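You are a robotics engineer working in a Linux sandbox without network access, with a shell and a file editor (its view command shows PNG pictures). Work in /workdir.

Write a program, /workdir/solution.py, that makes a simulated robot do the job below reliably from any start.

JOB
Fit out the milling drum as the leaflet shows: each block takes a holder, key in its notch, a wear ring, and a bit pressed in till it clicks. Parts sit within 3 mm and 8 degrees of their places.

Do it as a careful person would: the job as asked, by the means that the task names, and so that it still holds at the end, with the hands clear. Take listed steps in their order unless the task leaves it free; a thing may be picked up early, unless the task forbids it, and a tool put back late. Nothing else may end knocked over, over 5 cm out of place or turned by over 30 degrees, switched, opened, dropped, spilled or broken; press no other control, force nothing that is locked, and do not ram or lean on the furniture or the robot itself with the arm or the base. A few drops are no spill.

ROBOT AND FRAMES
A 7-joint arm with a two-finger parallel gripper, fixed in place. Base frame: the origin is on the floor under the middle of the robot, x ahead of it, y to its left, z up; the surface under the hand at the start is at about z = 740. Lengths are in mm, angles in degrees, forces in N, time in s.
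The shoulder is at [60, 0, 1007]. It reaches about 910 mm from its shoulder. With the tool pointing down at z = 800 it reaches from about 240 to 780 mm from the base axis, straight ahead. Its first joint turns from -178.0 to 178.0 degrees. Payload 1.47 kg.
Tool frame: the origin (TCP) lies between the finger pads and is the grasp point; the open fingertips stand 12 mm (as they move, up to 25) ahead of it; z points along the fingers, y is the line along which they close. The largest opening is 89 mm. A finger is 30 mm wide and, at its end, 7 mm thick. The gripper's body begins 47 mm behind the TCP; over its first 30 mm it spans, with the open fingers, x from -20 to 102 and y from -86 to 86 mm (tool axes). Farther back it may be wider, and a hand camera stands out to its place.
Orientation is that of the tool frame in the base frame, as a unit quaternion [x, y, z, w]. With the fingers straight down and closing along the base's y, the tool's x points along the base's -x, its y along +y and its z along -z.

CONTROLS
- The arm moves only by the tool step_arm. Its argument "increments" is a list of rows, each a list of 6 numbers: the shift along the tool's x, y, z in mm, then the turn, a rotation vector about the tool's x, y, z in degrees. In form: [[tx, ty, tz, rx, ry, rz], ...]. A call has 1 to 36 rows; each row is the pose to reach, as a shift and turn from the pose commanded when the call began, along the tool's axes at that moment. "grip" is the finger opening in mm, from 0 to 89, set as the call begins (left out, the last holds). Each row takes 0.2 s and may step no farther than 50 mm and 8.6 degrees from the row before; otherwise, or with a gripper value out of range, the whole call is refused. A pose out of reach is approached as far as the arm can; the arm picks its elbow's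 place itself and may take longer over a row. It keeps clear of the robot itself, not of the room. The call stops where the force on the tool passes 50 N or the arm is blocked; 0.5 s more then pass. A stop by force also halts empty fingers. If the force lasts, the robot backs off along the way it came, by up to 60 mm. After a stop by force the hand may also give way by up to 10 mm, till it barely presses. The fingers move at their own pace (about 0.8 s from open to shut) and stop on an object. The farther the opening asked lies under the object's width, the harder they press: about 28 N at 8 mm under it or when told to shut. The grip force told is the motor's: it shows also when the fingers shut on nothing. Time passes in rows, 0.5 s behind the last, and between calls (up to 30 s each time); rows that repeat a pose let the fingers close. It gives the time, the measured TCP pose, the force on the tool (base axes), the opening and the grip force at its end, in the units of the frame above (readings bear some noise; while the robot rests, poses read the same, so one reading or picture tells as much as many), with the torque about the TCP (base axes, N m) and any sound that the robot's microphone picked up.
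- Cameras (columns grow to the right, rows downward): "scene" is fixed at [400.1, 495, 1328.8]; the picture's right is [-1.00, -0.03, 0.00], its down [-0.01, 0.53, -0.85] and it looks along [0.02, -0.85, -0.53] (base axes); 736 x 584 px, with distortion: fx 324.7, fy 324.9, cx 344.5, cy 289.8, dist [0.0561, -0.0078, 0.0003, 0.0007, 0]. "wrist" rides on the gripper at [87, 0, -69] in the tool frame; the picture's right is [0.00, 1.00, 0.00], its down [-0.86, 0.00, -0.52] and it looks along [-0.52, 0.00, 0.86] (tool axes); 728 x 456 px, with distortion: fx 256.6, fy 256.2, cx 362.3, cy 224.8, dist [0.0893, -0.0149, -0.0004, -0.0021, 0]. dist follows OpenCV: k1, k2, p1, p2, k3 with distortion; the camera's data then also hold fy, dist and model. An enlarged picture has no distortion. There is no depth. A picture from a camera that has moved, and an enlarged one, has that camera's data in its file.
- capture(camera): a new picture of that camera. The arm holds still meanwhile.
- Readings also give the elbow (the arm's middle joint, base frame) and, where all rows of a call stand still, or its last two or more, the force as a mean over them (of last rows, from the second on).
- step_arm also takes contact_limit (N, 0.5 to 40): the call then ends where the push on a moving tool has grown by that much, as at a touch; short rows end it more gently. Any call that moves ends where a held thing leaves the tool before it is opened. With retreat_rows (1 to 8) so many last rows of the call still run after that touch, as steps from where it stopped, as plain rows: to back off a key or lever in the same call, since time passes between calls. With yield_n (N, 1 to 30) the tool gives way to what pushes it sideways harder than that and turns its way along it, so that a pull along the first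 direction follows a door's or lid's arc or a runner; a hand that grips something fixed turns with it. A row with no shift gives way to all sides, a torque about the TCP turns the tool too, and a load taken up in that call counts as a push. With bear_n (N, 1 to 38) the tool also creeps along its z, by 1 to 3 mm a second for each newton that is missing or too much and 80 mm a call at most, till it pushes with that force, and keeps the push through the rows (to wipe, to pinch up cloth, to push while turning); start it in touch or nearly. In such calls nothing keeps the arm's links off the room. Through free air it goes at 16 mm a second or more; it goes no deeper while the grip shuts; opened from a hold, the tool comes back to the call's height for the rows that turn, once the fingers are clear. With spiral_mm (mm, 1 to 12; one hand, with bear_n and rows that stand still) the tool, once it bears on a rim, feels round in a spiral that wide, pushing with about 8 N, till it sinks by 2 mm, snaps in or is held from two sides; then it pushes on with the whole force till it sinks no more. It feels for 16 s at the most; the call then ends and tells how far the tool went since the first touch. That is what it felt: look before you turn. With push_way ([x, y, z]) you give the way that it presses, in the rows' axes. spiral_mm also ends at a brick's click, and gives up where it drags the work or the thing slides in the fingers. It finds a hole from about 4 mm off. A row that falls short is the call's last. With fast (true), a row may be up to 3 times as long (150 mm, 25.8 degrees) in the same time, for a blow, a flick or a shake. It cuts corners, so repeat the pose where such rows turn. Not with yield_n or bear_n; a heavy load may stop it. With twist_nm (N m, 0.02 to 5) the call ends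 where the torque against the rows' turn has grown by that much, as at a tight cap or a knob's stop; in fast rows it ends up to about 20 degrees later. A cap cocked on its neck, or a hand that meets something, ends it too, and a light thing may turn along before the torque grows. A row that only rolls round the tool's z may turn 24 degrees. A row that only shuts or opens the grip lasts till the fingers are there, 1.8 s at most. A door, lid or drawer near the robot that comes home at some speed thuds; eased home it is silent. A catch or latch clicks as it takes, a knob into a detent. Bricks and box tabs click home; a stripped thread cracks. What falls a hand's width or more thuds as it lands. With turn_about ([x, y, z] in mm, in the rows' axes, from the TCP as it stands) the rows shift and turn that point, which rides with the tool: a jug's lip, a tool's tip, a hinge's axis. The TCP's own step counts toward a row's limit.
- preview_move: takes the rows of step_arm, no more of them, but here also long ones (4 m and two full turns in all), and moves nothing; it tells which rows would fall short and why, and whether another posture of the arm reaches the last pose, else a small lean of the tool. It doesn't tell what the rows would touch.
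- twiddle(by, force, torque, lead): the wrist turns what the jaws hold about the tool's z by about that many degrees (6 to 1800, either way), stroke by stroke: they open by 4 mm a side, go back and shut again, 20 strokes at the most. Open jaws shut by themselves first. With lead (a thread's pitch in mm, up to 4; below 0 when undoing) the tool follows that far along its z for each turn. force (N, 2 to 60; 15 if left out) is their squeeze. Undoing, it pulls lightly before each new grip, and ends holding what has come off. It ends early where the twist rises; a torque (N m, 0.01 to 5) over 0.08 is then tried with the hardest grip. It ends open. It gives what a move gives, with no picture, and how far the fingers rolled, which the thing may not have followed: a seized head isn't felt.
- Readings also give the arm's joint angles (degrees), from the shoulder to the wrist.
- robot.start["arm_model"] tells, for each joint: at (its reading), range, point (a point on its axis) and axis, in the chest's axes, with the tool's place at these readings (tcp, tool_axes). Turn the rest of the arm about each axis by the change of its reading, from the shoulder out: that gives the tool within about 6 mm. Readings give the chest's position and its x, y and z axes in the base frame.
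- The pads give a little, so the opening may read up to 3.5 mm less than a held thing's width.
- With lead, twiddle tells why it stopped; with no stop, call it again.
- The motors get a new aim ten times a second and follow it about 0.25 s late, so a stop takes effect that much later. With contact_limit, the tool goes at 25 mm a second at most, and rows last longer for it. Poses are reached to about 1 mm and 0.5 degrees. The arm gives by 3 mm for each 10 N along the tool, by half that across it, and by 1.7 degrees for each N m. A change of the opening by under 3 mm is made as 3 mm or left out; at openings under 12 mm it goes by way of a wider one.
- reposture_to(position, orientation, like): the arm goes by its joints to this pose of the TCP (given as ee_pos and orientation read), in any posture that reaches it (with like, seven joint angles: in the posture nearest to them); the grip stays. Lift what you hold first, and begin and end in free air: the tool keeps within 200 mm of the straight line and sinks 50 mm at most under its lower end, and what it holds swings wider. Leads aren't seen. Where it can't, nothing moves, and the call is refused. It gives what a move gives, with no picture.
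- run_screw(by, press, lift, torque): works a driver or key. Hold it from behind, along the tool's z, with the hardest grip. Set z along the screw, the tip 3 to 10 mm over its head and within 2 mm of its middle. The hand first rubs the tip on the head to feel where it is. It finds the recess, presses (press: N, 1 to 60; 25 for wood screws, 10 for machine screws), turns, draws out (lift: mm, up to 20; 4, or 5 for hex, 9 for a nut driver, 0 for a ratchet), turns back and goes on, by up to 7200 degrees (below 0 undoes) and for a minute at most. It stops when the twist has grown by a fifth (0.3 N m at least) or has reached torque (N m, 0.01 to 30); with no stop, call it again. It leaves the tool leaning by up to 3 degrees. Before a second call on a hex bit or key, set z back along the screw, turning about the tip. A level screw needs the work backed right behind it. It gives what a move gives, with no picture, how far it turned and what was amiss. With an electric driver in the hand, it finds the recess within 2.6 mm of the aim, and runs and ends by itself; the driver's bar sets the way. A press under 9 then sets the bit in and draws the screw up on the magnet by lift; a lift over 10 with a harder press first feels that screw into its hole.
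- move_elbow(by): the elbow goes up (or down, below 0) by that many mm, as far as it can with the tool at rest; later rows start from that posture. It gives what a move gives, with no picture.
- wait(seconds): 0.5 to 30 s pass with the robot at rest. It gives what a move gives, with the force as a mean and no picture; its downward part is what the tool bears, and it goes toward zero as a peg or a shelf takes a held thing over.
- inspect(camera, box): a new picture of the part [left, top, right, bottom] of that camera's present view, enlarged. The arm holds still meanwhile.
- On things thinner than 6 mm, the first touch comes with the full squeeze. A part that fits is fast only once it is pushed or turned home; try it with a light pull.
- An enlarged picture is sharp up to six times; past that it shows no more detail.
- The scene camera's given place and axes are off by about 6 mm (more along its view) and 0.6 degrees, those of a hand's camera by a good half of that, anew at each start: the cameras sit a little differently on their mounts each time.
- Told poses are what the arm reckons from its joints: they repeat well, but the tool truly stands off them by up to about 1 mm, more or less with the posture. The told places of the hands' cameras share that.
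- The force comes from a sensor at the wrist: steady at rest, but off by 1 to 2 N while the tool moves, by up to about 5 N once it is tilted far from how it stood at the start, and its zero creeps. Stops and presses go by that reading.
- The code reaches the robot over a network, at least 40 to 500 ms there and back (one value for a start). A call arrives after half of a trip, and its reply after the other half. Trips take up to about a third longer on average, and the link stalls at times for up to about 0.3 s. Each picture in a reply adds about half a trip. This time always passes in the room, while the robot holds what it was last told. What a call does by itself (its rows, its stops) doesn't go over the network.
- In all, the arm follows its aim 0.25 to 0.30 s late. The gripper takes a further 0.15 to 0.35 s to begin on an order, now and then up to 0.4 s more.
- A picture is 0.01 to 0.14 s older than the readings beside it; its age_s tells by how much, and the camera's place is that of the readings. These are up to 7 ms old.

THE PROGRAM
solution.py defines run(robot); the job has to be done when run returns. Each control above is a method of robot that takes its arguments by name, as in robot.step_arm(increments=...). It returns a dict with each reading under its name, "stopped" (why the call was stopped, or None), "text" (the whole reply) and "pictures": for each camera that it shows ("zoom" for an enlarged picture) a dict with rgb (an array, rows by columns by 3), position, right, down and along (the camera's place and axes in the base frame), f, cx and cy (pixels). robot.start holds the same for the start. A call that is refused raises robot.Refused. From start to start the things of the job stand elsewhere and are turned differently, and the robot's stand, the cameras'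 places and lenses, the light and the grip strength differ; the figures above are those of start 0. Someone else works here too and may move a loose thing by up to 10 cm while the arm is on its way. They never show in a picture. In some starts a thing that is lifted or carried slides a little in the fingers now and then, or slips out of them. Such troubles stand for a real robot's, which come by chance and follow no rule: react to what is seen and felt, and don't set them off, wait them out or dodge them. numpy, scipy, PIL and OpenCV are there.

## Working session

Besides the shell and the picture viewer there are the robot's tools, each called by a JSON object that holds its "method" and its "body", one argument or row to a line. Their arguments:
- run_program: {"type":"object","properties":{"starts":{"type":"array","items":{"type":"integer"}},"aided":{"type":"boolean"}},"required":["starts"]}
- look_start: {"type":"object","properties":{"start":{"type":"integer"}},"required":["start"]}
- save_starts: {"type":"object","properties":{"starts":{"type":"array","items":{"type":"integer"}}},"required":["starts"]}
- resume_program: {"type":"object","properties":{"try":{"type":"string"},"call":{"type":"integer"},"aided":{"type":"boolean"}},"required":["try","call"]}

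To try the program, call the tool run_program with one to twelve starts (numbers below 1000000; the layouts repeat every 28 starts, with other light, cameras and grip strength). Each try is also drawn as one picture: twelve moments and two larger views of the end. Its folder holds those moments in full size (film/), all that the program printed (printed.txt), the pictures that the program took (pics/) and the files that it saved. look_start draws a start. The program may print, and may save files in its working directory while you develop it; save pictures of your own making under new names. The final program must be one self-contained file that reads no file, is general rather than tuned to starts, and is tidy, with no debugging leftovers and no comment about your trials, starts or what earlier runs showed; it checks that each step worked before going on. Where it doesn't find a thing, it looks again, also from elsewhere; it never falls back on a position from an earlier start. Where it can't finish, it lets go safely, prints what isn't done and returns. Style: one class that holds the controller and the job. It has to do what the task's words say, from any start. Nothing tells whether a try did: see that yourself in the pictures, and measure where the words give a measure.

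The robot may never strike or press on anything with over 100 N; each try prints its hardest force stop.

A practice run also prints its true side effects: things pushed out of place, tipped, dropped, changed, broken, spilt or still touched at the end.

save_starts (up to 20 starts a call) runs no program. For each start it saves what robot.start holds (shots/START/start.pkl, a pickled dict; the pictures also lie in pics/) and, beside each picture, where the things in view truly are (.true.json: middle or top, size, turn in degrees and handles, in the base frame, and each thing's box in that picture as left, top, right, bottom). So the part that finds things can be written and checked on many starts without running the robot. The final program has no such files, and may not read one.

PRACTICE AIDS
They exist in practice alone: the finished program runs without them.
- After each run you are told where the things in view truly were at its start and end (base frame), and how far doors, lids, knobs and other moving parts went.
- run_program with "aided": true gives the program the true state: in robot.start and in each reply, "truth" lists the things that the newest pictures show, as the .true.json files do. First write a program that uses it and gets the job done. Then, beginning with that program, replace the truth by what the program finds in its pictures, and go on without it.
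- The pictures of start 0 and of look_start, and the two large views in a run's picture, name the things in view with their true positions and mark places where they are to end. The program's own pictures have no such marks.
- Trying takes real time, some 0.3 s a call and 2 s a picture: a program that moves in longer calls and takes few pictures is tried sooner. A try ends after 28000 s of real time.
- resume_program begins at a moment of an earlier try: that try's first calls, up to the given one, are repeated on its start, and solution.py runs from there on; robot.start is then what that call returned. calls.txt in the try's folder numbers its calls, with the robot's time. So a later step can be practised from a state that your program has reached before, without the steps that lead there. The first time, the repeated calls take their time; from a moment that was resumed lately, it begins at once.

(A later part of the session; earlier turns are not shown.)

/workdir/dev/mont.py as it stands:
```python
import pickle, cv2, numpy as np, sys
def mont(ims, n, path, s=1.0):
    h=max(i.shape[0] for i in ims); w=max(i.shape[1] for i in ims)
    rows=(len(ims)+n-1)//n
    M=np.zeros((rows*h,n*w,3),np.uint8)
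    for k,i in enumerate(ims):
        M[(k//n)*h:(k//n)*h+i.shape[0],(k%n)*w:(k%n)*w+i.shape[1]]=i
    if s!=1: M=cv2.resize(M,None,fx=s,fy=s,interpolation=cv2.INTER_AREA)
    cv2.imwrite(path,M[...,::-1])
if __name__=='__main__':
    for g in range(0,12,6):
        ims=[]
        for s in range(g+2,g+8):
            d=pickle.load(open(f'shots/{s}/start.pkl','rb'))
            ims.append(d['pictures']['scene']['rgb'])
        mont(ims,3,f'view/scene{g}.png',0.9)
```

{"method": "run_program", "body": {
  "starts": [3],
  "aided": true
}}

```text
start 3: the program ran to its end; ended at 2 s after 5 calls; force stops 0; side effects: none; picture: runs/004_start3/film.png
truly, at the start (base frame, mm): bit holder middle [576.0, 298.0, 791.0], turned 19.0 degrees; wear ring middle [434.0, -198.0, 745.0], turned -173.0 degrees; bit holder middle [534.0, 548.0, 781.0], turned -179.0 degrees; wear ring middle [640.0, -382.0, 745.0], turned 93.0 degrees; bit holder middle [423.0, 239.0, 781.0], turned 74.0 degrees; wear ring middle [476.0, -356.0, 745.0], turned -74.0 degrees; bit holder middle [775.0, 419.0, 781.0], turned -19.0 degrees; wear ring middle [432.0, -38.0, 745.0], turned -69.0 degrees; cutter bit middle [598.0, -134.0, 759.0], turned -116.0 degrees; cutter bit middle [436.0, -195.0, 763.0], turned 103.0 degrees; cutter bit middle [505.0, -267.0, 759.0], turned -138.0 degrees; cutter bit middle [806.0, -170.0, 759.0], turned -43.0 degrees
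truly, at the end (base frame, mm): bit holder middle [576.0, 298.0, 791.0], turned 19.0 degrees; wear ring middle [434.0, -198.0, 745.0], turned -173.0 degrees; bit holder middle [534.0, 548.0, 781.0], turned -179.0 degrees; wear ring middle [640.0, -382.0, 745.0], turned 93.0 degrees; bit holder middle [423.0, 239.0, 781.0], turned 74.0 degrees; wear ring middle [476.0, -356.0, 745.0], turned -74.0 degrees; bit holder middle [775.0, 419.0, 781.0], turned -19.0 degrees; wear ring middle [432.0, -38.0, 745.0], turned -69.0 degrees; cutter bit middle [598.0, -134.0, 759.0], turned -116.0 degrees; cutter bit middle [436.0, -195.0, 763.0], turned 103.0 degrees; cutter bit middle [505.0, -267.0, 759.0], turned -138.0 degrees; cutter bit middle [806.0, -170.0, 759.0], turned -43.0 degrees
ruth', 'pictures']) t: 1.2
ee_pos: [372.4, 258.4, 1128.3]
orientation: [0.0, 1.0, 0.0, 0.0]
force: [0.0, 0.1, 0.3]
torque: [-0.02, 0.01, 0.01]
gripper_width: 88.7
grip_force: 0.0
joint angles: [41.5, -12.9, -1.6, 104.1, -0.4, 88.9, -140.0]
elbow: [49.9, -11.0, 1304.2]
joints allow a turn about the tool's z of: [320.0, -40.0]
chest position: [-0.0, -0.2, 1007.1]
chest axes: [[1.0, 0.0, 0.0], [0.0, 1.0, 0.0], [0.0, 0.0, 1.0]] dict_keys([])
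{'stopped': None, 'text': 'would fall short: row 1, 2 (row 1: the arm is stretched; short by 53.0 mm and 0.0 degrees; no clear posture reaches the last pose from here)', 'would fall short': 'row 1, 2 (row 1: the arm is stretched; short by 53.0 mm and 0.0 degrees; no clear posture reaches the last pose from here)', 'truth': [{'name': 'bit holder', 'centre': [576.0, 298.0, 791.0], 'size': [44.0, 49.0, 83.0], 'yaw': 19.0, 'tilt': 0, 'foot_top_z': [750.0, 833.0]}, {'name': 'wear ring', 'centre': [434.0, -198.0, 745.0], 'size': [44.0, 44.0, 10.0], 'yaw': -173.0, 'tilt': 0, 'foot_top_z': [740.0, 750.0]}, {'name': 'bit holder', 'centre': [534.0, 548.0, 781.0], 'size': [44.0, 49.0, 83.0], 'yaw': -179.0, 'tilt': 0, 'foot_top_z': [740.0, 823.0]}, {'name': 'wear ring', 'centre': [640.0, -382.0, 745.0], 'size': [44.0, 44.0, 10.0], 'yaw': 93.0, 'tilt': 0, 'foot_top_z': [740.0, 750.0]}, {'name': 'bit holder', 'centre': [423.0, 239.0, 781.0], 'size': [44.0, 49.0, 83.0], 'yaw': 74.0, 'tilt': 0, 'foot_top_z': [740.0, 823.0]}, {'name': 'wear ring', 'centre': [476.0, -356.0, 745.0], 'size': [44.0, 44.0, 10.0], 'yaw': -74.0, 'tilt': 0, 'foot_top_z': [740.0, 750.0]}, {'name': 'bit holder', 'centre': [775.0, 419.0, 781.0], 'size': [44.0, 49.0, 83.0], 'yaw': -19.0, 'tilt': 0, 'foot_top_z': [740.0, 823.0]}, {'name': 'wear ring', 'centre': [432.0, -38.0, 745.0], 'size': [44.0, 44.0, 10.0], 'yaw': -69.0, 'tilt': 0, 'foot_top_z': [740.0, 750.0]}, {'name': 'cutter bit', 'centre': [598.0, -134.0, 759.0], 'size': [38.0, 38.0, 97.0], 'yaw': -116.0, 'tilt': 90, 'foot_top_z': [739.0, 779.0]}, {'name': 'cutter bit', 'centre': [436.0, -195.0, 763.0], 'size': [38.0, 38.0, 97.0], 'yaw': 103.0, 'tilt': 79, 'foot_top_z': [731.0, 795.0]}, {'name': 'cutter bit', 'centre': [505.0, -267.0, 759.0], 'size': [38.0,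 38.0, 97.0], 'yaw': -138.0, 'tilt': 90, 'foot_top_z': [740.0, 778.0]}, {'name': 'cutter bit', 'centre': [806.0, -170.0, 759.0], 'size': [38.0, 38.0, 97.0], 'yaw': -43.0, 'tilt': 90, 'foot_top_z': [740.0, 778.0]}], 'pictures': {}}
taken dict_keys(['wrist'])
```

```bash
cd /workdir; ls -R runs/004_start3; cut -c1-700 runs/004_start3/printed.txt | head -40; cat runs/004_start3/calls.txt
```

```text
runs/004_start3:
calls.txt
film
film.png
pics
printed.txt
solution.py

runs/004_start3/film:
00_0s.png
01_0s.png
02_0s.png
03_0s.png
04_0s.png
05_0s.png
06_2s.png
07_2s.png
08_2s.png
09_2s.png
10_2s.png
11_2s.png

runs/004_start3/pics:
000_scene.json
000_scene.png
000_wrist.json
000_wrist.png
001_zoom.json
001_zoom.png
002_zoom.json
002_zoom.png
005_wrist.json
005_wrist.png
['shots', 'solution.py', 'dev', 'view', 'pics', 'start0', 'runs']
['Refused', 'start']
[{'name': 'bit holder', 'centre': [576.0, 298.0, 791.0], 'size': [44.0, 49.0, 83.0], 'yaw': 19.0, 'tilt': 0, 'foot_top_z': [750.0, 833.0]}, {'name': 'wear ring', 'centre': [434.0, -198.0, 745.0], 'size': [44.0, 44.0, 10.0], 'yaw': -173.0, 'tilt': 0, 'foot_top_z': [740.0, 750.0]}, {'name': 'bit holder', 'centre': [534.0, 548.0, 781.0], 'size': [44.0, 49.0, 83.0], 'yaw': -179.0, 'tilt': 0, 'foot_top_z': [740.0, 823.0]}, {'name': 'wear ring', 'centre': [640.0, -382.0, 745.0], 'size': [44.0, 44.0, 10.0], 'yaw': 93.0, 'tilt': 0, 'foot_top_z': [740.0, 750.0]}, {'name': 'bit holder', 'centre': [423.0, 239.0, 781.0], 'size': [44.0, 49.0, 83.0], 'yaw': 74.0, 'tilt': 0, 'foot_top_z': [740.0, 823.0]}, 
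5.11 times; it has an f, cx and cy of its own dict_keys(['zoom'])
{'position': array([  53.8, -498.1, 1487.9]), 'right': array([ 0.4429, -0.8965,  0.    ]), 'down': array([-0.6179, -0.3053, -0.7246]), 'along': array([ 0.6496,  0.321 , -0.6892]), 'f': 1660.5, 'cx': 543.2, 'cy': 657.7, 'age_s': 0.073, 'rgb': (582, 736, 3)}
dict_keys(['stopped', 'text', 't', 'ee_pos', 'orientation', 'force', 'torque', 'gripper_width', 'grip_force', 'joint angles', 'elbow', "joints allow a turn about the tool's z of", 'chest position', 'chest axes', 'truth', 'pictures']) t: 1.2
ee_pos: [372.4, 258.4, 1128.3]
orientation: [0.0, 1.0, 0.0, 0.0]
force: [0.0, 0.1, 0.3]
torque: [-0.02, 0.01, 0.01]
gripper_width: 88.7
grip_force: 0.0
joint angles: [41.5, -12.9, -1.6, 104.1, -0.4, 88.9, -140.0]
elbow: [49.9, -11.0, 1304.2]
joints allow a turn about the tool's z of: [320.0, -40.0]
chest position: [-0.0, -0.2, 1007.1]
chest axes: [[1.0, 0.0, 0.0], [0.0, 1.0, 0.0], [0.0, 0.0, 1.0]] dict_keys([])
{'stopped': None, 'text': 'would fall short: row 1, 2 (row 1: the arm is stretched; short by 53.0 mm and 0.0 degrees; no clear posture reaches the last pose from here)', 'would fall short': 'row 1, 2 (row 1: the arm is stretched; short by 53.0 mm and 0.0 degrees; no clear posture reaches the last pose from here)', 'truth': [{'name': 'bit holder', 'centre': [576.0, 298.0, 791.0], 'size': [44.0, 49.0, 83.0], 'yaw': 19.0, 'tilt': 0, 'foot_top_z': [750.0, 833.0]}, {'name': 'wear ring', 'centre': [434.0, -198.0, 745.0], 'size': [44.0, 44.0, 10.0], 'yaw': -173.0, 'tilt': 0, 'foot_top_z': [740.0, 750.0]}, {'name': 'bit holder', 'centre': [534.0, 548.0, 781.0], 'size': [44.0, 49.0, 83.0], 'yaw': -17
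taken dict_keys(['wrist'])
1 0.1 s inspect
2 0.3 s inspect
3 1.2 s step_arm
4 1.4 s preview_move
5 1.5 s capture
```

View /workdir/runs/004_start3/pics/001_zoom.png

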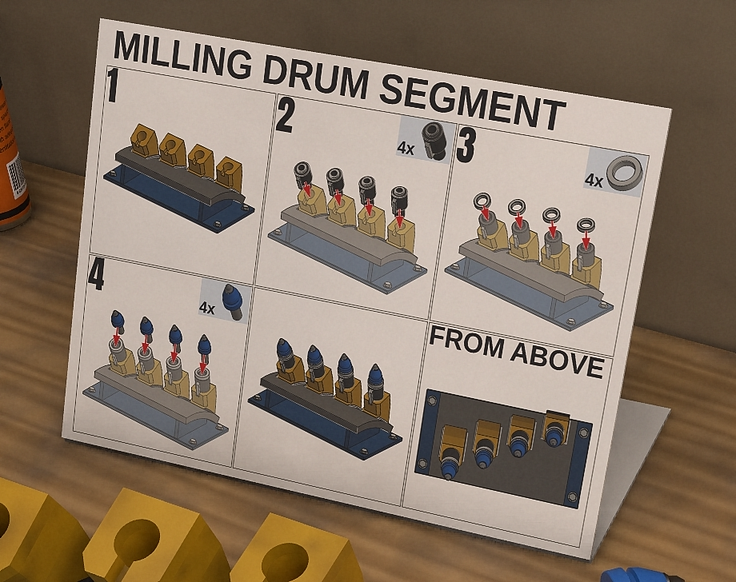

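View /workdir/runs/004_start3/pics/002_zoom.png

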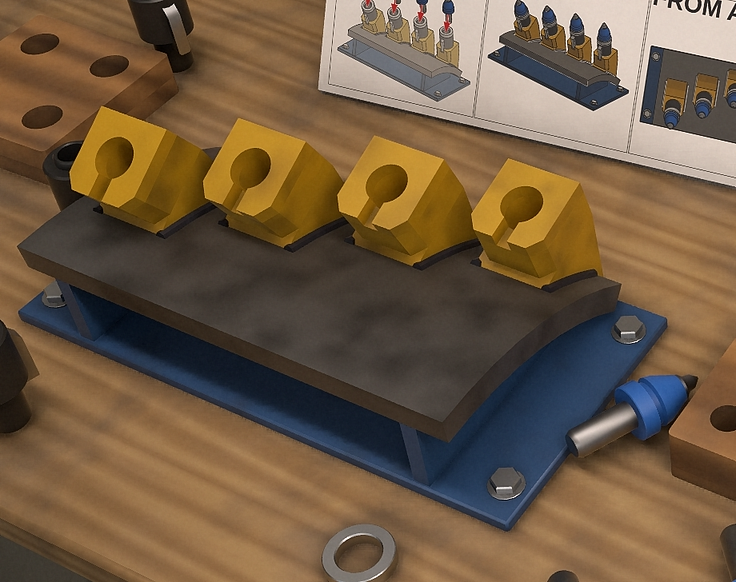

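View /workdir/runs/004_start3/film.png

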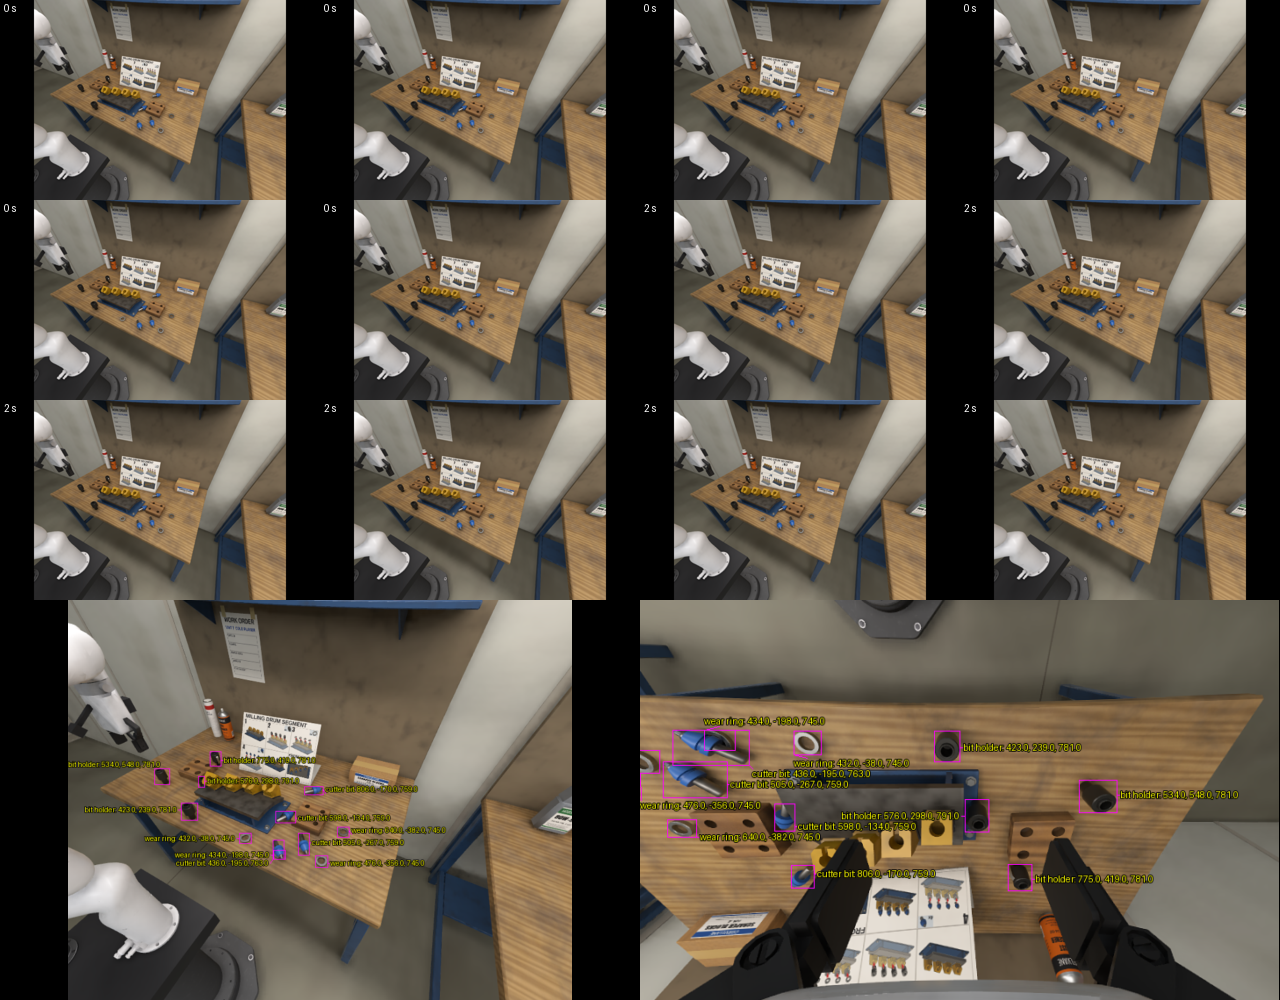

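```bash
cd /workdir; cat > dev/lib.py <<'E'
import numpy as np, json, cv2
from scipy.spatial.transform import Rotation as Rot
def unit(v):
    v=np.asarray(v,float); return v/np.linalg.norm(v)
def frame(z,x):
    z=unit(z); x=unit(np.asarray(x,float)-z*np.dot(z,x)); return np.c_[x,np.cross(z,x),z]
CAM_P=np.array([87.,0,-69.6]); CAM_A=unit([-0.517,0,0.856])
class Arm:
    def __init__(s,robot):
        s.r=robot; s.take(robot.start)
    def take(s,r):
        if 'ee_pos' in r:
            s.last=r; s.p=np.array(r['ee_pos'],float); s.R=Rot.from_quat(r['orientation']).as_matrix(); s.q=np.array(r['joint angles'])
        return r
    def rows(s,p,R,step=45,ang=8,turn=0):
        d=s.R.T@(np.asarray(p,float)-s.p); w=Rot.from_matrix(s.R.T@R).as_rotvec(degrees=True)
        n=int(max(1,np.ceil(np.linalg.norm(d)/step),np.ceil(np.linalg.norm(w)/ang)))
        return [list(np.r_[d,w]*(k+1)/n) for k in range(n)]
    def move(s,p,R,step=45,ang=8,**kw):
        rows=s.rows(p,R,step,ang)
        if len(rows)>36:
            s.take(s.r.step_arm(increments=rows[:36],**kw)); return s.move(p,R,step,ang,**kw)
        r=s.take(s.r.step_arm(increments=rows,**kw))
        e=np.linalg.norm(s.p-p); a=np.degrees(Rot.from_matrix(s.R.T@R).magnitude())
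        if r['stopped'] or e>2 or a>1: print('MOVE',np.round(p),'err',round(e,1),round(a,1),r['stopped'],s.q)
        return r
    def jump(s,p,R,like=None):
        kw={} if like is None else dict(like=[float(x) for x in like])
        r=s.take(s.r.reposture_to(position=[float(x) for x in p],orientation=[float(x) for x in Rot.from_matrix(R).as_quat()],**kw))
        return r
    def lookpose(s,target,dist,z,x):
        R=frame(z,x)
        return np.asarray(target,float)-R@(CAM_P+CAM_A*dist),R
    def zoom(s,target,half):
        c=s.p+s.R@CAM_P; Rc=s.R@np.c_[[0,1,0],np.cross(CAM_A,[0,1,0]),CAM_A]
        v=Rc.T@(np.asarray(target,float)-c); u=362.3+256.6*v[0]/v[2]; w=224.8+256.2*v[1]/v[2]
        h=max(38,half*256/v[2]); 
        return s.r.inspect(camera='wrist',box=[int(u-h*1.6),int(w-h),int(u+h*1.6),int(w+h)])
def load(path):
    d=json.load(open(path+'.json')); d={k:(np.array(v) if isinstance(v,list) else v) for k,v in d.items()}
    d['rgb']=cv2.imread(path+'.png')[...,::-1].copy(); return d
E
cat > solution.py <<'E'
import sys; sys.path.insert(0,'/workdir/dev')
from lib import *
def run(robot):
    a=Arm(robot)
    def look(t,dist,z,x,half,full=False):
        p,R=a.lookpose(t,dist,z,x)
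        try: a.jump(p,R)
        except robot.Refused as e: print('refused',e); return
        print(np.round(p),a.p,a.q,a.last['t'])
        if full: robot.capture(camera='wrist')
        a.zoom(t,half)
    a.move(a.p+[0,0,0],a.R)
    D=[570,100,830]
    look(D,380,[0,0,-1],[1,0,0],150,True)
    look(D,380,[0.5,0,-0.86],[1,0,0],150,True)
    look(D,380,[0,0,-1],[0,1,0],150,True)
    look(D,380,[0,0,-1],[0,-1,0],150,True)
    H=[423,239,781]
    look(H,330,[0,0,-1],[0,1,0],50)
    look(H,330,[0,-0.5,-1],[0,1,0.],50)
    look([534,548,781],300,[0.,0.,-1],[-1,0.3,0],50)
    look([534,548,781],300,[0.5,0.3,-1],[-1,0.3,0],50)
    a.jump([450,0,1100],frame([0,0,-1],[1,0,0]))
    look([505,-267,759],300,[0,0,-1],[1,0,0],60)
    look([436,-195,759],300,[0,0,-1],[0,1,0],60)
    look([476,-356,745],300,[0,0,-1],[0,1,0],40)
E
```

```text
(no output)
```

{"method": "run_program", "body": {
  "starts": [3],
  "aided": true
}}

```text
start 3: the program ran to its end; ended at 32 s after 27 calls; force stops 0; side effects: none; picture: runs/005_start3/film.png
truly, at the start (base frame, mm): bit holder middle [576.0, 298.0, 791.0], turned 19.0 degrees; wear ring middle [434.0, -198.0, 745.0], turned -173.0 degrees; bit holder middle [534.0, 548.0, 781.0], turned -179.0 degrees; wear ring middle [640.0, -382.0, 745.0], turned 93.0 degrees; bit holder middle [423.0, 239.0, 781.0], turned 74.0 degrees; wear ring middle [476.0, -356.0, 745.0], turned -74.0 degrees; bit holder middle [775.0, 419.0, 781.0], turned -19.0 degrees; wear ring middle [432.0, -38.0, 745.0], turned -69.0 degrees; cutter bit middle [598.0, -134.0, 759.0], turned -116.0 degrees; cutter bit middle [436.0, -195.0, 763.0], turned 103.0 degrees; cutter bit middle [505.0, -267.0, 759.0], turned -138.0 degrees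; cutter bit middle [806.0, -170.0, 759.0], turned -43.0 degrees
truly, at the end (base frame, mm): bit holder middle [576.0, 298.0, 791.0], turned 19.0 degrees; wear ring middle [434.0, -198.0, 745.0], turned -173.0 degrees; bit holder middle [534.0, 548.0, 781.0], turned -179.0 degrees; wear ring middle [640.0, -382.0, 745.0], turned 93.0 degrees; bit holder middle [423.0, 239.0, 781.0], turned 74.0 degrees; wear ring middle [476.0, -356.0, 745.0], turned -74.0 degrees; wear ring middle [432.0, -38.0, 745.0], turned -69.0 degrees; cutter bit middle [598.0, -134.0, 759.0], turned -116.0 degrees; cutter bit middle [436.0, -195.0, 763.0], turned 103.0 degrees; cutter bit middle [505.0, -267.0, 759.0], turned -138.0 degrees; cutter bit middle [806.0, -170.0, 759.0], turned -43.0 degrees; bit block middle [640.0, -235.0, 760.0], turned -90.0 degrees
[ 679.  100. 1086.] [ 679.3   99.5 1085.6] [ 16.1  39.8 -16.4  41.7  10.7  99.6   5.3] 4.5
[ 536.  100. 1106.] [ 535.7   99.8 1105.8] [ 13.4 -20.1   0.7 125.6  -9.4  45.5  18.9] 7.4
[ 570.  209. 1086.] [ 569.4  210.1 1084.9] [  3.8  16.5  23.2  78.   -6.3  86.8 -63.7] 10.3
[ 570.   -9. 1086.] [ 569.7  -10.  1085.6] [ 5.4  6.4 -7.  89.8  0.8 83.7 88.4] 14.5
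[423. 323. 994.] [422.6 322.6 993.7] [ 23.2   2.1  18.9 110.2  -1.1  67.7 -47.5] 18.4
[423. 409. 934.] [423.3 409.  933.8] [ 55.1  35.6   0.   72.3 -14.8  94.2 -33. ] 20.2
refused it found no way there; nothing moved
[394. 527. 921.] [394.1 527.  921.4] [ 44.5  18.4  16.6 111.2 -40.4  29.9 -68.6] 22.6
[ 573. -267.  946.] [ 573.5 -266.1  946.5] [-29.8  21.8   2.9  91.9  -1.1  66.4 -26.6] 27.3
[ 436. -127.  946.] [ 436.1 -126.6  946.5] [ 25.2 -16.9 -41.1 133.5 -12.6  59.9 -98.3] 30.5
[ 476. -288.  932.] [ 475.9 -288.6  932.6] [  -3.8   10.4  -32.8  111.9    6.6   59.6 -129.2] 32.2
```

```bash
cd /workdir; ls runs/005_start3/pics/*.png | xargs -n1 basename | tr '\n' ' '; cat > dev/m.py <<'E'
import sys,cv2,glob
sys.path.insert(0,'/workdir/dev')
from mont import mont
# usage: m.py out ncol scale files...
out,n,s=sys.argv[1],int(sys.argv[2]),float(sys.argv[3])
ims=[]
for f in sys.argv[4:]:
    i=cv2.imread(f)[...,::-1].copy()
    cv2.putText(i,f.split('/')[-1][:-4],(4,18),0,0.6,(255,0,255),2)
    ims.append(i)
mont(ims,n,f'/workdir/view/{out}.png',s)
E
Z=(runs/005_start3/pics/*zoom.png); python3 dev/m.py a 2 1 ${Z[@]:0:4}; python3 dev/m.py b 2 1 ${Z[@]:4:6}
```

```text
000_scene.png 000_wrist.png 003_wrist.png 004_zoom.png 007_wrist.png 008_zoom.png 010_wrist.png 011_zoom.png 014_wrist.png 015_zoom.png 017_zoom.png 020_zoom.png 023_zoom.png 027_zoom.png 029_zoom.png 031_zoom.png 
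```

View /workdir/view/a.png

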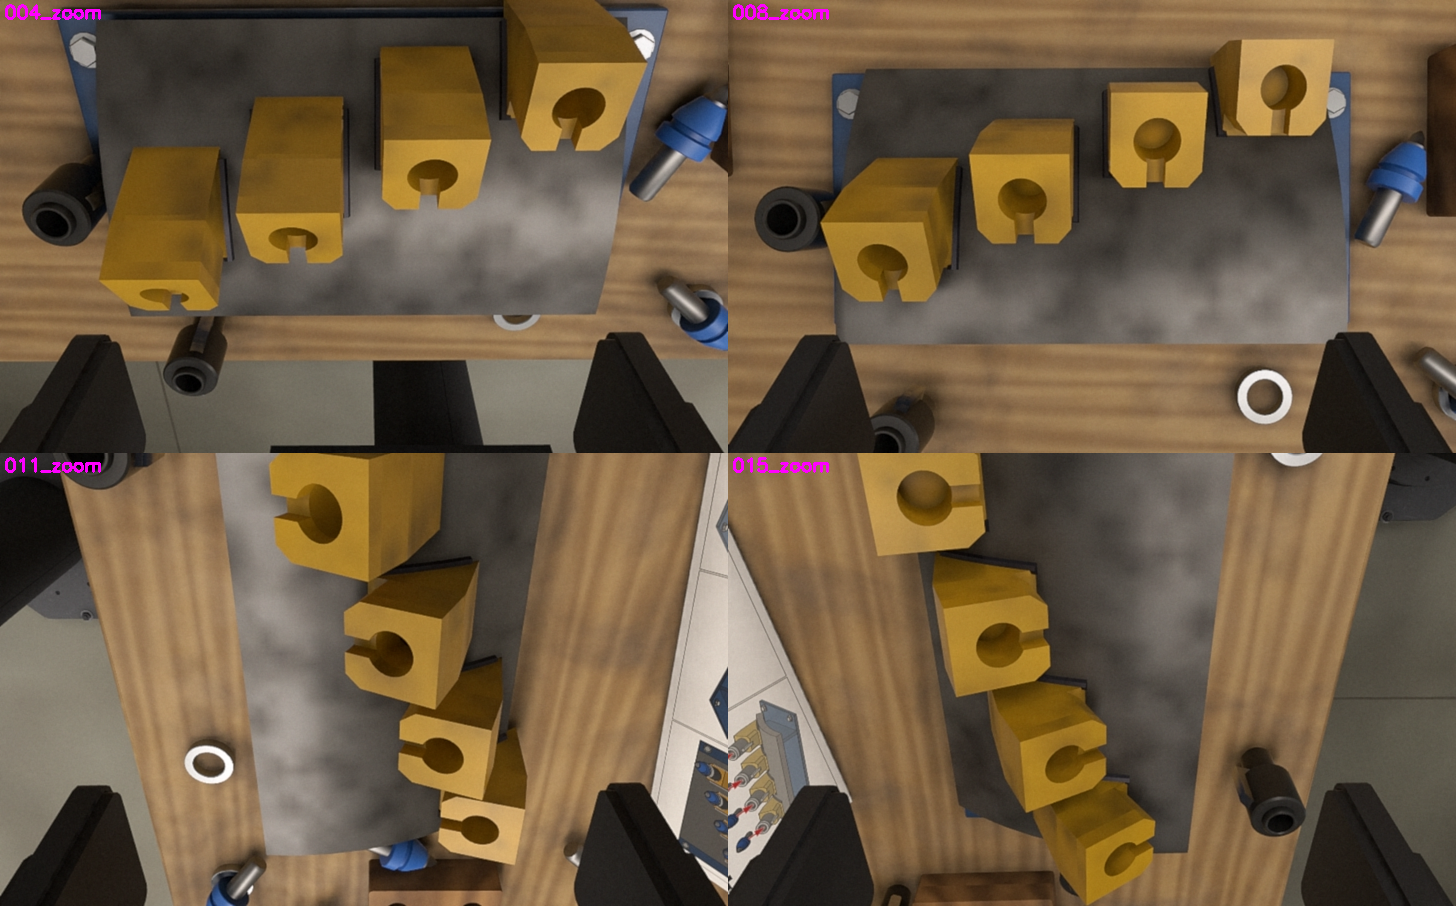

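View /workdir/view/b.png

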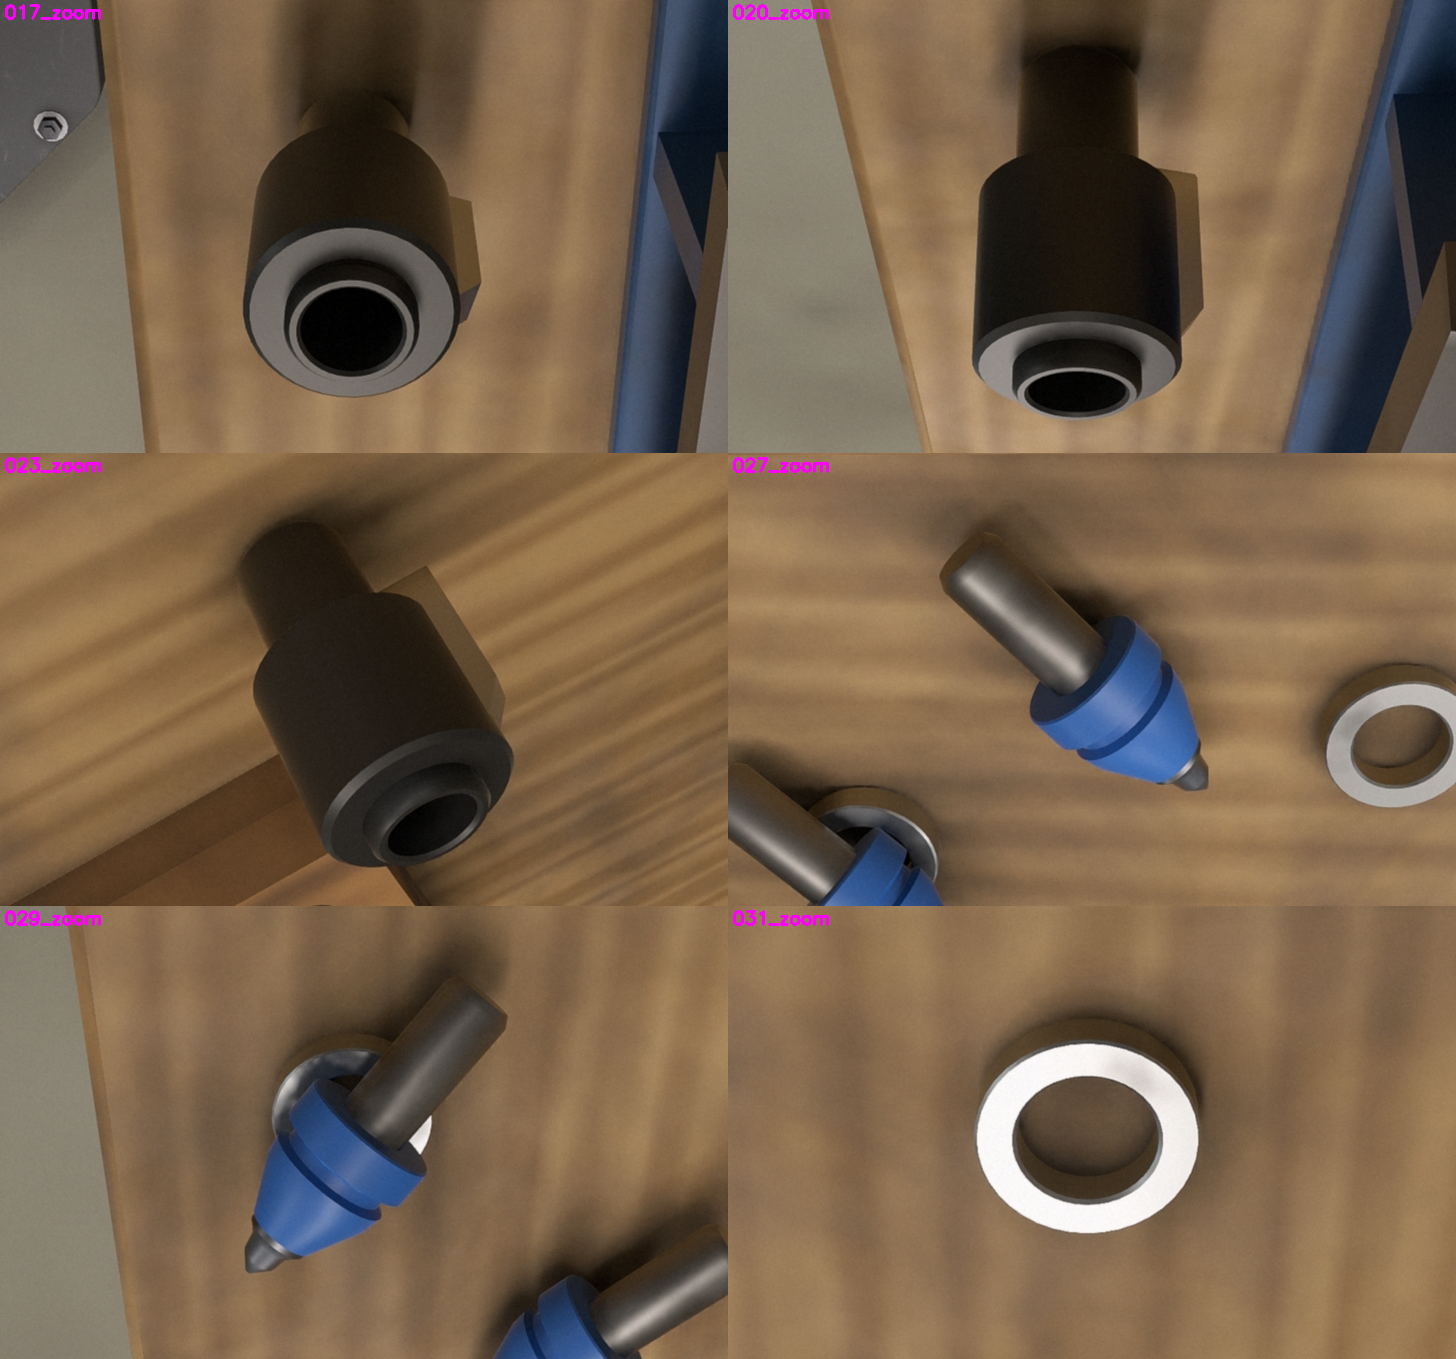

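```bash
cd /workdir; cat > dev/tri.py <<'E'
from lib import *
def ray(c,u,v):
    return unit(c['along']+c['right']*(u-c['cx'])/c['f']+c['down']*(v-c['cy'])/c['f'])
def tri(obs):
    A=np.zeros((3,3));b=np.zeros(3)
    for c,u,v in obs:
        d=ray(c,u,v);M=np.eye(3)-np.outer(d,d);A+=M;b+=M@c['position']
    X=np.linalg.solve(A,b)
    return X,[round(float(np.linalg.norm(np.cross(ray(c,u,v),X-c['position']))),1) for c,u,v in obs]
if __name__=='__main__':
    P='/workdir/runs/005_start3/pics/'
    a,b,c,d=[load(P+n+'_zoom') for n in('004','008','011','015')]
    def T(name,*o):
        obs=[]
        for cam,uv,off in zip((a,b,c,d),o,((0,0),(728,0),(0,453),(728,453))):
            if uv: obs.append((cam,uv[0]-off[0],uv[1]-off[1]))
        X,e=tri(obs); print(name,np.round(X,1),e); return X
    T('b1 bore',(164,297),(882,263),(316,513),(1129,860))
    T('b2 bore',(293,239),(1022,200),(389,654),(1069,763))
    T('b3 bore',(432,176),(1157,139),(443,755),(1000,645))
    T('b4 bore',(579,107),(1284,87),(481,830),(924,497))
    T('b2 TL',(236,213),(969,154),(445,616),(1031,811))
    T('b2 TR',(343,213),(1073,154),(439,709),(1018,733))
    T('b2 BL',(252,263),(989,243),(361,602),(1096,784))
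    T('b3 TL',(382,140),(1109,93),(492,717),(957,696))
    T('b3 TR',(490,140),(1208,93),(486,799),(940,606))
    T('b3 BL',(396,209),(1123,187),(413,703),(1037,680))
    T('b4 TL',(522,63),(1237,40),None,(878,555))
    T('b4 TR',(646,63),(1333,40),(516,864),None)
    T('b4 BL',(535,150),(1242,135),None,(968,545))
    T('b1 TL',(100,279),(822,210),None,(1086,903))
    T('b1 TR',(221,279),(928,210),(368,581),(1072,834))
E
cd dev; python3 tri.py; python3 -c "
import pickle,numpy as np
from scipy.spatial.transform import Rotation as Rot
np.set_printoptions(suppress=True,precision=3)
for s in (0,1,5):
    m=pickle.load(open(f'/workdir/shots/{s}/start.pkl','rb'))['arm_model']
    P=np.array(m['point']);A=np.array(m['axis']);t=np.array(m['tcp']);R=np.array(m['tool_axes']).T
    for j in range(7):
        r=Rot.from_rotvec(A[j]/np.linalg.norm(A[j])*-m['at'][j],degrees=True).as_matrix()
        P[j+1:]=(P[j+1:]-P[j])@r.T+P[j];A[j+1:]=A[j+1:]@r.T;t=r@(t-P[j])+P[j];R=r@R
    print(np.c_[P,A],t,R)
"
```

```text
b1 bore [546.5 221.  874.5] [0.7, 2.7, 0.7, 3.2]
b2 bore [584.4 140.6 868. ] [0.7, 1.5, 1.2, 1.1]
b3 bore [621.5  61.  859.1] [0.8, 1.2, 1.0, 0.8]
b4 bore [656.4 -19.6 845.3] [0.7, 0.5, 0.8, 0.7]
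b2 TL [610.1 169.2 881.1] [0.5, 1.2, 1.3, 2.1]
b2 TR [611.5 110.3 879.8] [2.5, 0.7, 0.9, 2.5]
b2 BL [564.3 165.8 859.5] [3.5, 5.5, 3.9, 2.2]
b3 TL [647.8  91.2 864.8] [2.7, 1.5, 2.7, 1.4]
b3 TR [648.6  32.6 869.7] [1.9, 0.7, 0.7, 2.1]
b3 BL [598.3  85.5 849.7] [5.9, 5.9, 8.0, 5.4]
b4 TL [683.9  12.7 848.8] [4.8, 1.8, 3.1]
b4 TR [683.  -45.5 854.6] [0.2, 0.2, 0.1]
b4 BL [631.6   4.7 848.2] [2.2, 5.5, 4.4]
b1 TL [575.8 246.4 892.4] [1.7, 3.9, 3.2]
b1 TR [576.1 186.5 886.9] [7.9, 5.8, 5.8, 6.5]
[[ 60.      0.      0.      0.      0.      1.   ]
 [ 60.      0.      0.     -0.      1.      0.   ]
 [ 59.949   0.004 292.969  -0.     -0.      1.   ]
 [112.481   0.046 292.985   0.      1.      0.   ]
 [ 34.939  -0.043 635.507   0.      0.      1.   ]
 [ 34.939  -0.043 635.507   0.      1.      0.   ]
 [-41.014   0.01  732.547   0.     -0.      1.   ]] [-40.992   0.017 882.347] [[-1. -0.  0.]
 [ 0. -1. -0.]
 [ 0. -0.  1.]]
[[ 60.      0.      0.      0.      0.      1.   ]
 [ 60.      0.      0.     -0.      1.      0.   ]
 [ 60.048  -0.019 292.973   0.     -0.      1.   ]
 [112.495  -0.037 292.959  -0.      1.      0.   ]
 [ 34.942  -0.048 635.415  -0.     -0.      1.   ]
 [ 34.942  -0.048 635.415  -0.      1.      0.   ]
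 [-41.074  -0.041 732.387  -0.     -0.      1.   ]] [-40.999  -0.009 882.187] [[-1.  0. -0.]
 [-0. -1. -0.]
 [-0. -0.  1.]]
[[ 60.      0.      0.      0.      0.      1.   ]
 [ 60.      0.      0.     -0.      1.      0.   ]
 [ 59.973   0.018 293.036  -0.      0.      1.   ]
 [112.499  -0.016 292.978  -0.      1.      0.   ]
 [ 34.923  -0.008 635.426  -0.     -0.      1.   ]
 [ 34.923  -0.008 635.426  -0.      1.      0.   ]
 [-41.091   0.014 732.473  -0.     -0.      1.   ]] [-41.025   0.047 882.273] [[-1. -0. -0.]
 [ 0. -1. -0.]
 [-0. -0.  1.]]
```

```bash
cd /workdir; cat > solution.py <<'E'
import sys; sys.path.insert(0,'/workdir/dev')
from lib import *
def run(robot):
    a=Arm(robot)
    c=robot.start['pictures']['scene']
    C=c['position']; al=c['along']
    def shot(name):
        t=a.p-a.R[:,2]*60; v=t-C
        u=c['cx']+c['f']*(v@c['right'])/(v@al); w=c['cy']+c['f']*(v@c['down'])/(v@al); h=130*c['f']/(v@al)
        robot.inspect(camera='scene',box=[int(u-h*1.26),int(w-h),int(u+h*1.26),int(w+h)])
        print(name,a.p.tolist(),a.last['orientation'],a.last['gripper_width'])
    P=C+al*600+c['down']*20
    z=c['down']
    for x in (-al,c['right']):
        R=frame(z,x)
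        a.jump(P,R)
        for g in (89,44,0):
            a.take(robot.step_arm(increments=[[0]*6]*5,grip=g))
            shot(str(g))
            if x is not c['right']: robot.capture(camera='wrist')
    R=frame([0,0,-1],[1,0,0])
    a.jump([430,100,950],R)
    a.move([420,100,800],frame([0,0,-1],[0,1,0]))
    for g in (0,20,30,38,44,55,65,75,89):
        a.move([415,100,775],a.R,grip=g)
        a.take(robot.step_arm(increments=[[0]*6]*3))
        r=a.take(robot.step_arm(increments=[[0,0,k,0,0,0] for k in np.arange(1,28,1.)],contact_limit=3))
        print(g,r['gripper_width'],r['ee_pos'],r['force'],r['stopped'],r['t'])
    print(r['text'])
    a.move([415,100,875],a.R)
E
```

```text
(no output)
```

{"method": "run_program", "body": {
  "starts": [3]
}}

```text
start 3: the program ran to its end; ended at 79 s after 47 calls; force stops 0; side effects: none; picture: runs/006_start3/film.png
truly, at the start (base frame, mm): bit holder middle [576.0, 298.0, 791.0], turned 19.0 degrees; wear ring middle [434.0, -198.0, 745.0], turned -173.0 degrees; bit holder middle [534.0, 548.0, 781.0], turned -179.0 degrees; wear ring middle [640.0, -382.0, 745.0], turned 93.0 degrees; bit holder middle [423.0, 239.0, 781.0], turned 74.0 degrees; wear ring middle [476.0, -356.0, 745.0], turned -74.0 degrees; bit holder middle [775.0, 419.0, 781.0], turned -19.0 degrees; wear ring middle [432.0, -38.0, 745.0], turned -69.0 degrees; cutter bit middle [598.0, -134.0, 759.0], turned -116.0 degrees; cutter bit middle [436.0, -195.0, 763.0], turned 103.0 degrees; cutter bit middle [505.0, -267.0, 759.0], turned -138.0 degrees; cutter bit middle [806.0, -170.0, 759.0], turned -43.0 degrees
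truly, at the end (base frame, mm): wear ring middle [434.0, -198.0, 745.0], turned -173.0 degrees; bit holder middle [534.0, 548.0, 781.0], turned -179.0 degrees; wear ring middle [640.0, -382.0, 745.0], turned 93.0 degrees; bit holder middle [423.0, 239.0, 781.0], turned 74.0 degrees; wear ring middle [476.0, -356.0, 745.0], turned -74.0 degrees; bit holder middle [775.0, 419.0, 781.0], turned -19.0 degrees; wear ring middle [432.0, -38.0, 745.0], turned -69.0 degrees; cutter bit middle [598.0, -134.0, 759.0], turned -116.0 degrees; cutter bit middle [436.0, -195.0, 763.0], turned 103.0 degrees; cutter bit middle [505.0, -267.0, 759.0], turned -138.0 degrees; cutter bit middle [806.0, -170.0, 759.0], turned -43.0 degrees; bit block middle [640.0, -235.0, 760.0], turned -90.0 degrees
2, 0.7] stopped in row 13: the force on the tool changed by as much as was asked; the commanded pose now lies on the row's line, as far along as the tool got 35.3
20 20.1 [414.3, 100.2, 765.2] [0.4, 0.2, 0.9] stopped in row 11: the force on the tool changed by as much as was asked; the commanded pose now lies on the row's line, as far along as the tool got 41.0
30 30.1 [415.6, 99.9, 765.0] [0.4, 0.1, 0.4] stopped in row 12: the force on the tool changed by as much as was asked; the commanded pose now lies on the row's line, as far along as the tool got 46.7
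38 38.1 [414.4, 100.1, 764.5] [0.4, 0.0, 0.6] stopped in row 12: the force on the tool changed by as much as was asked; the commanded pose now lies on the row's line, as far along as the tool got 52.5
44 44.0 [415.3, 99.7, 764.0] [0.3, -0.1, 0.9] stopped in row 13: the force on the tool changed by as much as was asked; the commanded pose now lies on the row's line, as far along as the tool got 58.4
55 54.9 [415.7, 100.2, 762.2] [0.6, 0.0, 1.0] stopped in row 15: the force on the tool changed by as much as was asked; the commanded pose now lies on the row's line, as far along as the tool got 64.7
65 64.8 [414.8, 100.2, 772.1] [0.3, 0.0, 0.3] stopped in row 6: the force on the tool changed by as much as was asked; the commanded pose now lies on the row's line, as far along as the tool got 69.2
75 74.7 [413.7, 99.5, 770.8] [-0.6, 0.0, 1.0] stopped in row 7: the force on the tool changed by as much as was asked; the commanded pose now lies on the row's line, as far along as the tool got 73.8
MOVE [415 100 775] err 2.4 0.4 None [ 23.4   3.9  -7.5 150.5   1.4  25.3 -75.2]
89 88.7 [414.0, 99.8, 774.0] [-3.1, -0.6, 2.6] stopped in row 3: the force on the tool changed by as much as was asked; the commanded pose now lies on the row's line, as far along as the tool got 77.8
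t: 77.8
ee_pos: [414.0, 99.8, 774.0]
orientation: [0.708, 0.706, 0.005, 0.002]
force: [-3.1, -0.6, 2.6]
torque: [-0.01, -0.32, -0.05]
gripper_width: 88.7
grip_force: 0.0
joint angles: [23.4, 3.8, -7.5, 150.8, 1.3, 24.8, -75.0]
elbow: [128.0, 22.1, 1296.0]
joints allow a turn about the tool's z of: [250.0, -100.0]
chest position: [-0.1, -0.2, 1007.1]
chest axes: [[1.0, 0.0, 0.0001], [0.0, 1.0, 0.0], [-0.0001, 0.0, 1.0]]
stopped in row 3: the force on the tool changed by as much as was asked; the commanded pose now lies on the row's line, as far along as the tool got
MOVE [415 100 875] err 2.0 0.4 None [ 22.7 -11.4  -7.1 145.5  -1.8  45.6 -72.9]
```

```bash
cd /workdir; head -8 runs/006_start3/printed.txt | cut -c1-120; cat > dev/grid.py <<'E'
from lib import *
from mont import mont
import glob,re
L=open('/workdir/runs/006_start3/printed.txt').read().split('\n')[:6]
F=sorted(glob.glob('/workdir/runs/006_start3/pics/*zoom.png'))
ims=[]
for k,(l,f) in enumerate(zip(L,F)):
    m=re.findall(r'\[[^\]]*\]',l); p=np.array(eval(m[0])); R=Rot.from_quat(eval(m[1])).as_matrix()
    c=load(f[:-4]); s=2.4
    a,b=np.meshgrid(np.arange(-115,115,1/s),np.arange(-190,40,1/s))
    ax=R[:,1] if k<3 else R[:,0]
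    X=p+a[...,None]*ax+b[...,None]*R[:,2]-c['position']
    u=c['cx']+c['f']*(X@c['right'])/(X@c['along']); v=c['cy']+c['f']*(X@c['down'])/(X@c['along'])
    im=cv2.remap(c['rgb'],u.astype('f4'),v.astype('f4'),1)
    im=(255*(im/255.)**0.6).astype('u1')
    for t in range(-100,101,20):
        x=int((t+115)*s); im[::4,x]=(255,0,0); cv2.putText(im,str(t),(x-10,12),0,0.35,(255,255,0))
    for t in range(-180,40,20):
        y=int((t+190)*s); im[y,::4]=(255,0,0); cv2.putText(im,str(t),(0,y),0,0.35,(255,255,0))
    ims.append(im)
mont(ims,3,'/workdir/view/a.png')
E
cd dev; python3 grid.py
```

```text
89 [431.5, -311.8, 1059.7] [-0.211, 0.904, -0.085, -0.362] 88.7
44 [431.5, -311.8, 1059.7] [-0.211, 0.904, -0.085, -0.362] 43.7
0 [431.5, -311.8, 1059.7] [-0.211, 0.904, -0.085, -0.362] 0.0
89 [431.2, -311.6, 1059.8] [0.789, -0.49, -0.193, 0.315] 88.3
44 [431.2, -311.6, 1059.8] [0.789, -0.49, -0.193, 0.315] 43.7
0 [431.3, -311.5, 1059.8] [0.789, -0.49, -0.193, 0.315] 0.0
0 0.0 [415.9, 99.9, 764.4] [0.4, 0.2, 0.7] stopped in row 13: the force on the tool changed by as much as was asked; the
20 20.1 [414.3, 100.2, 765.2] [0.4, 0.2, 0.9] stopped in row 11: the force on the tool changed by as much as was asked; 
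```

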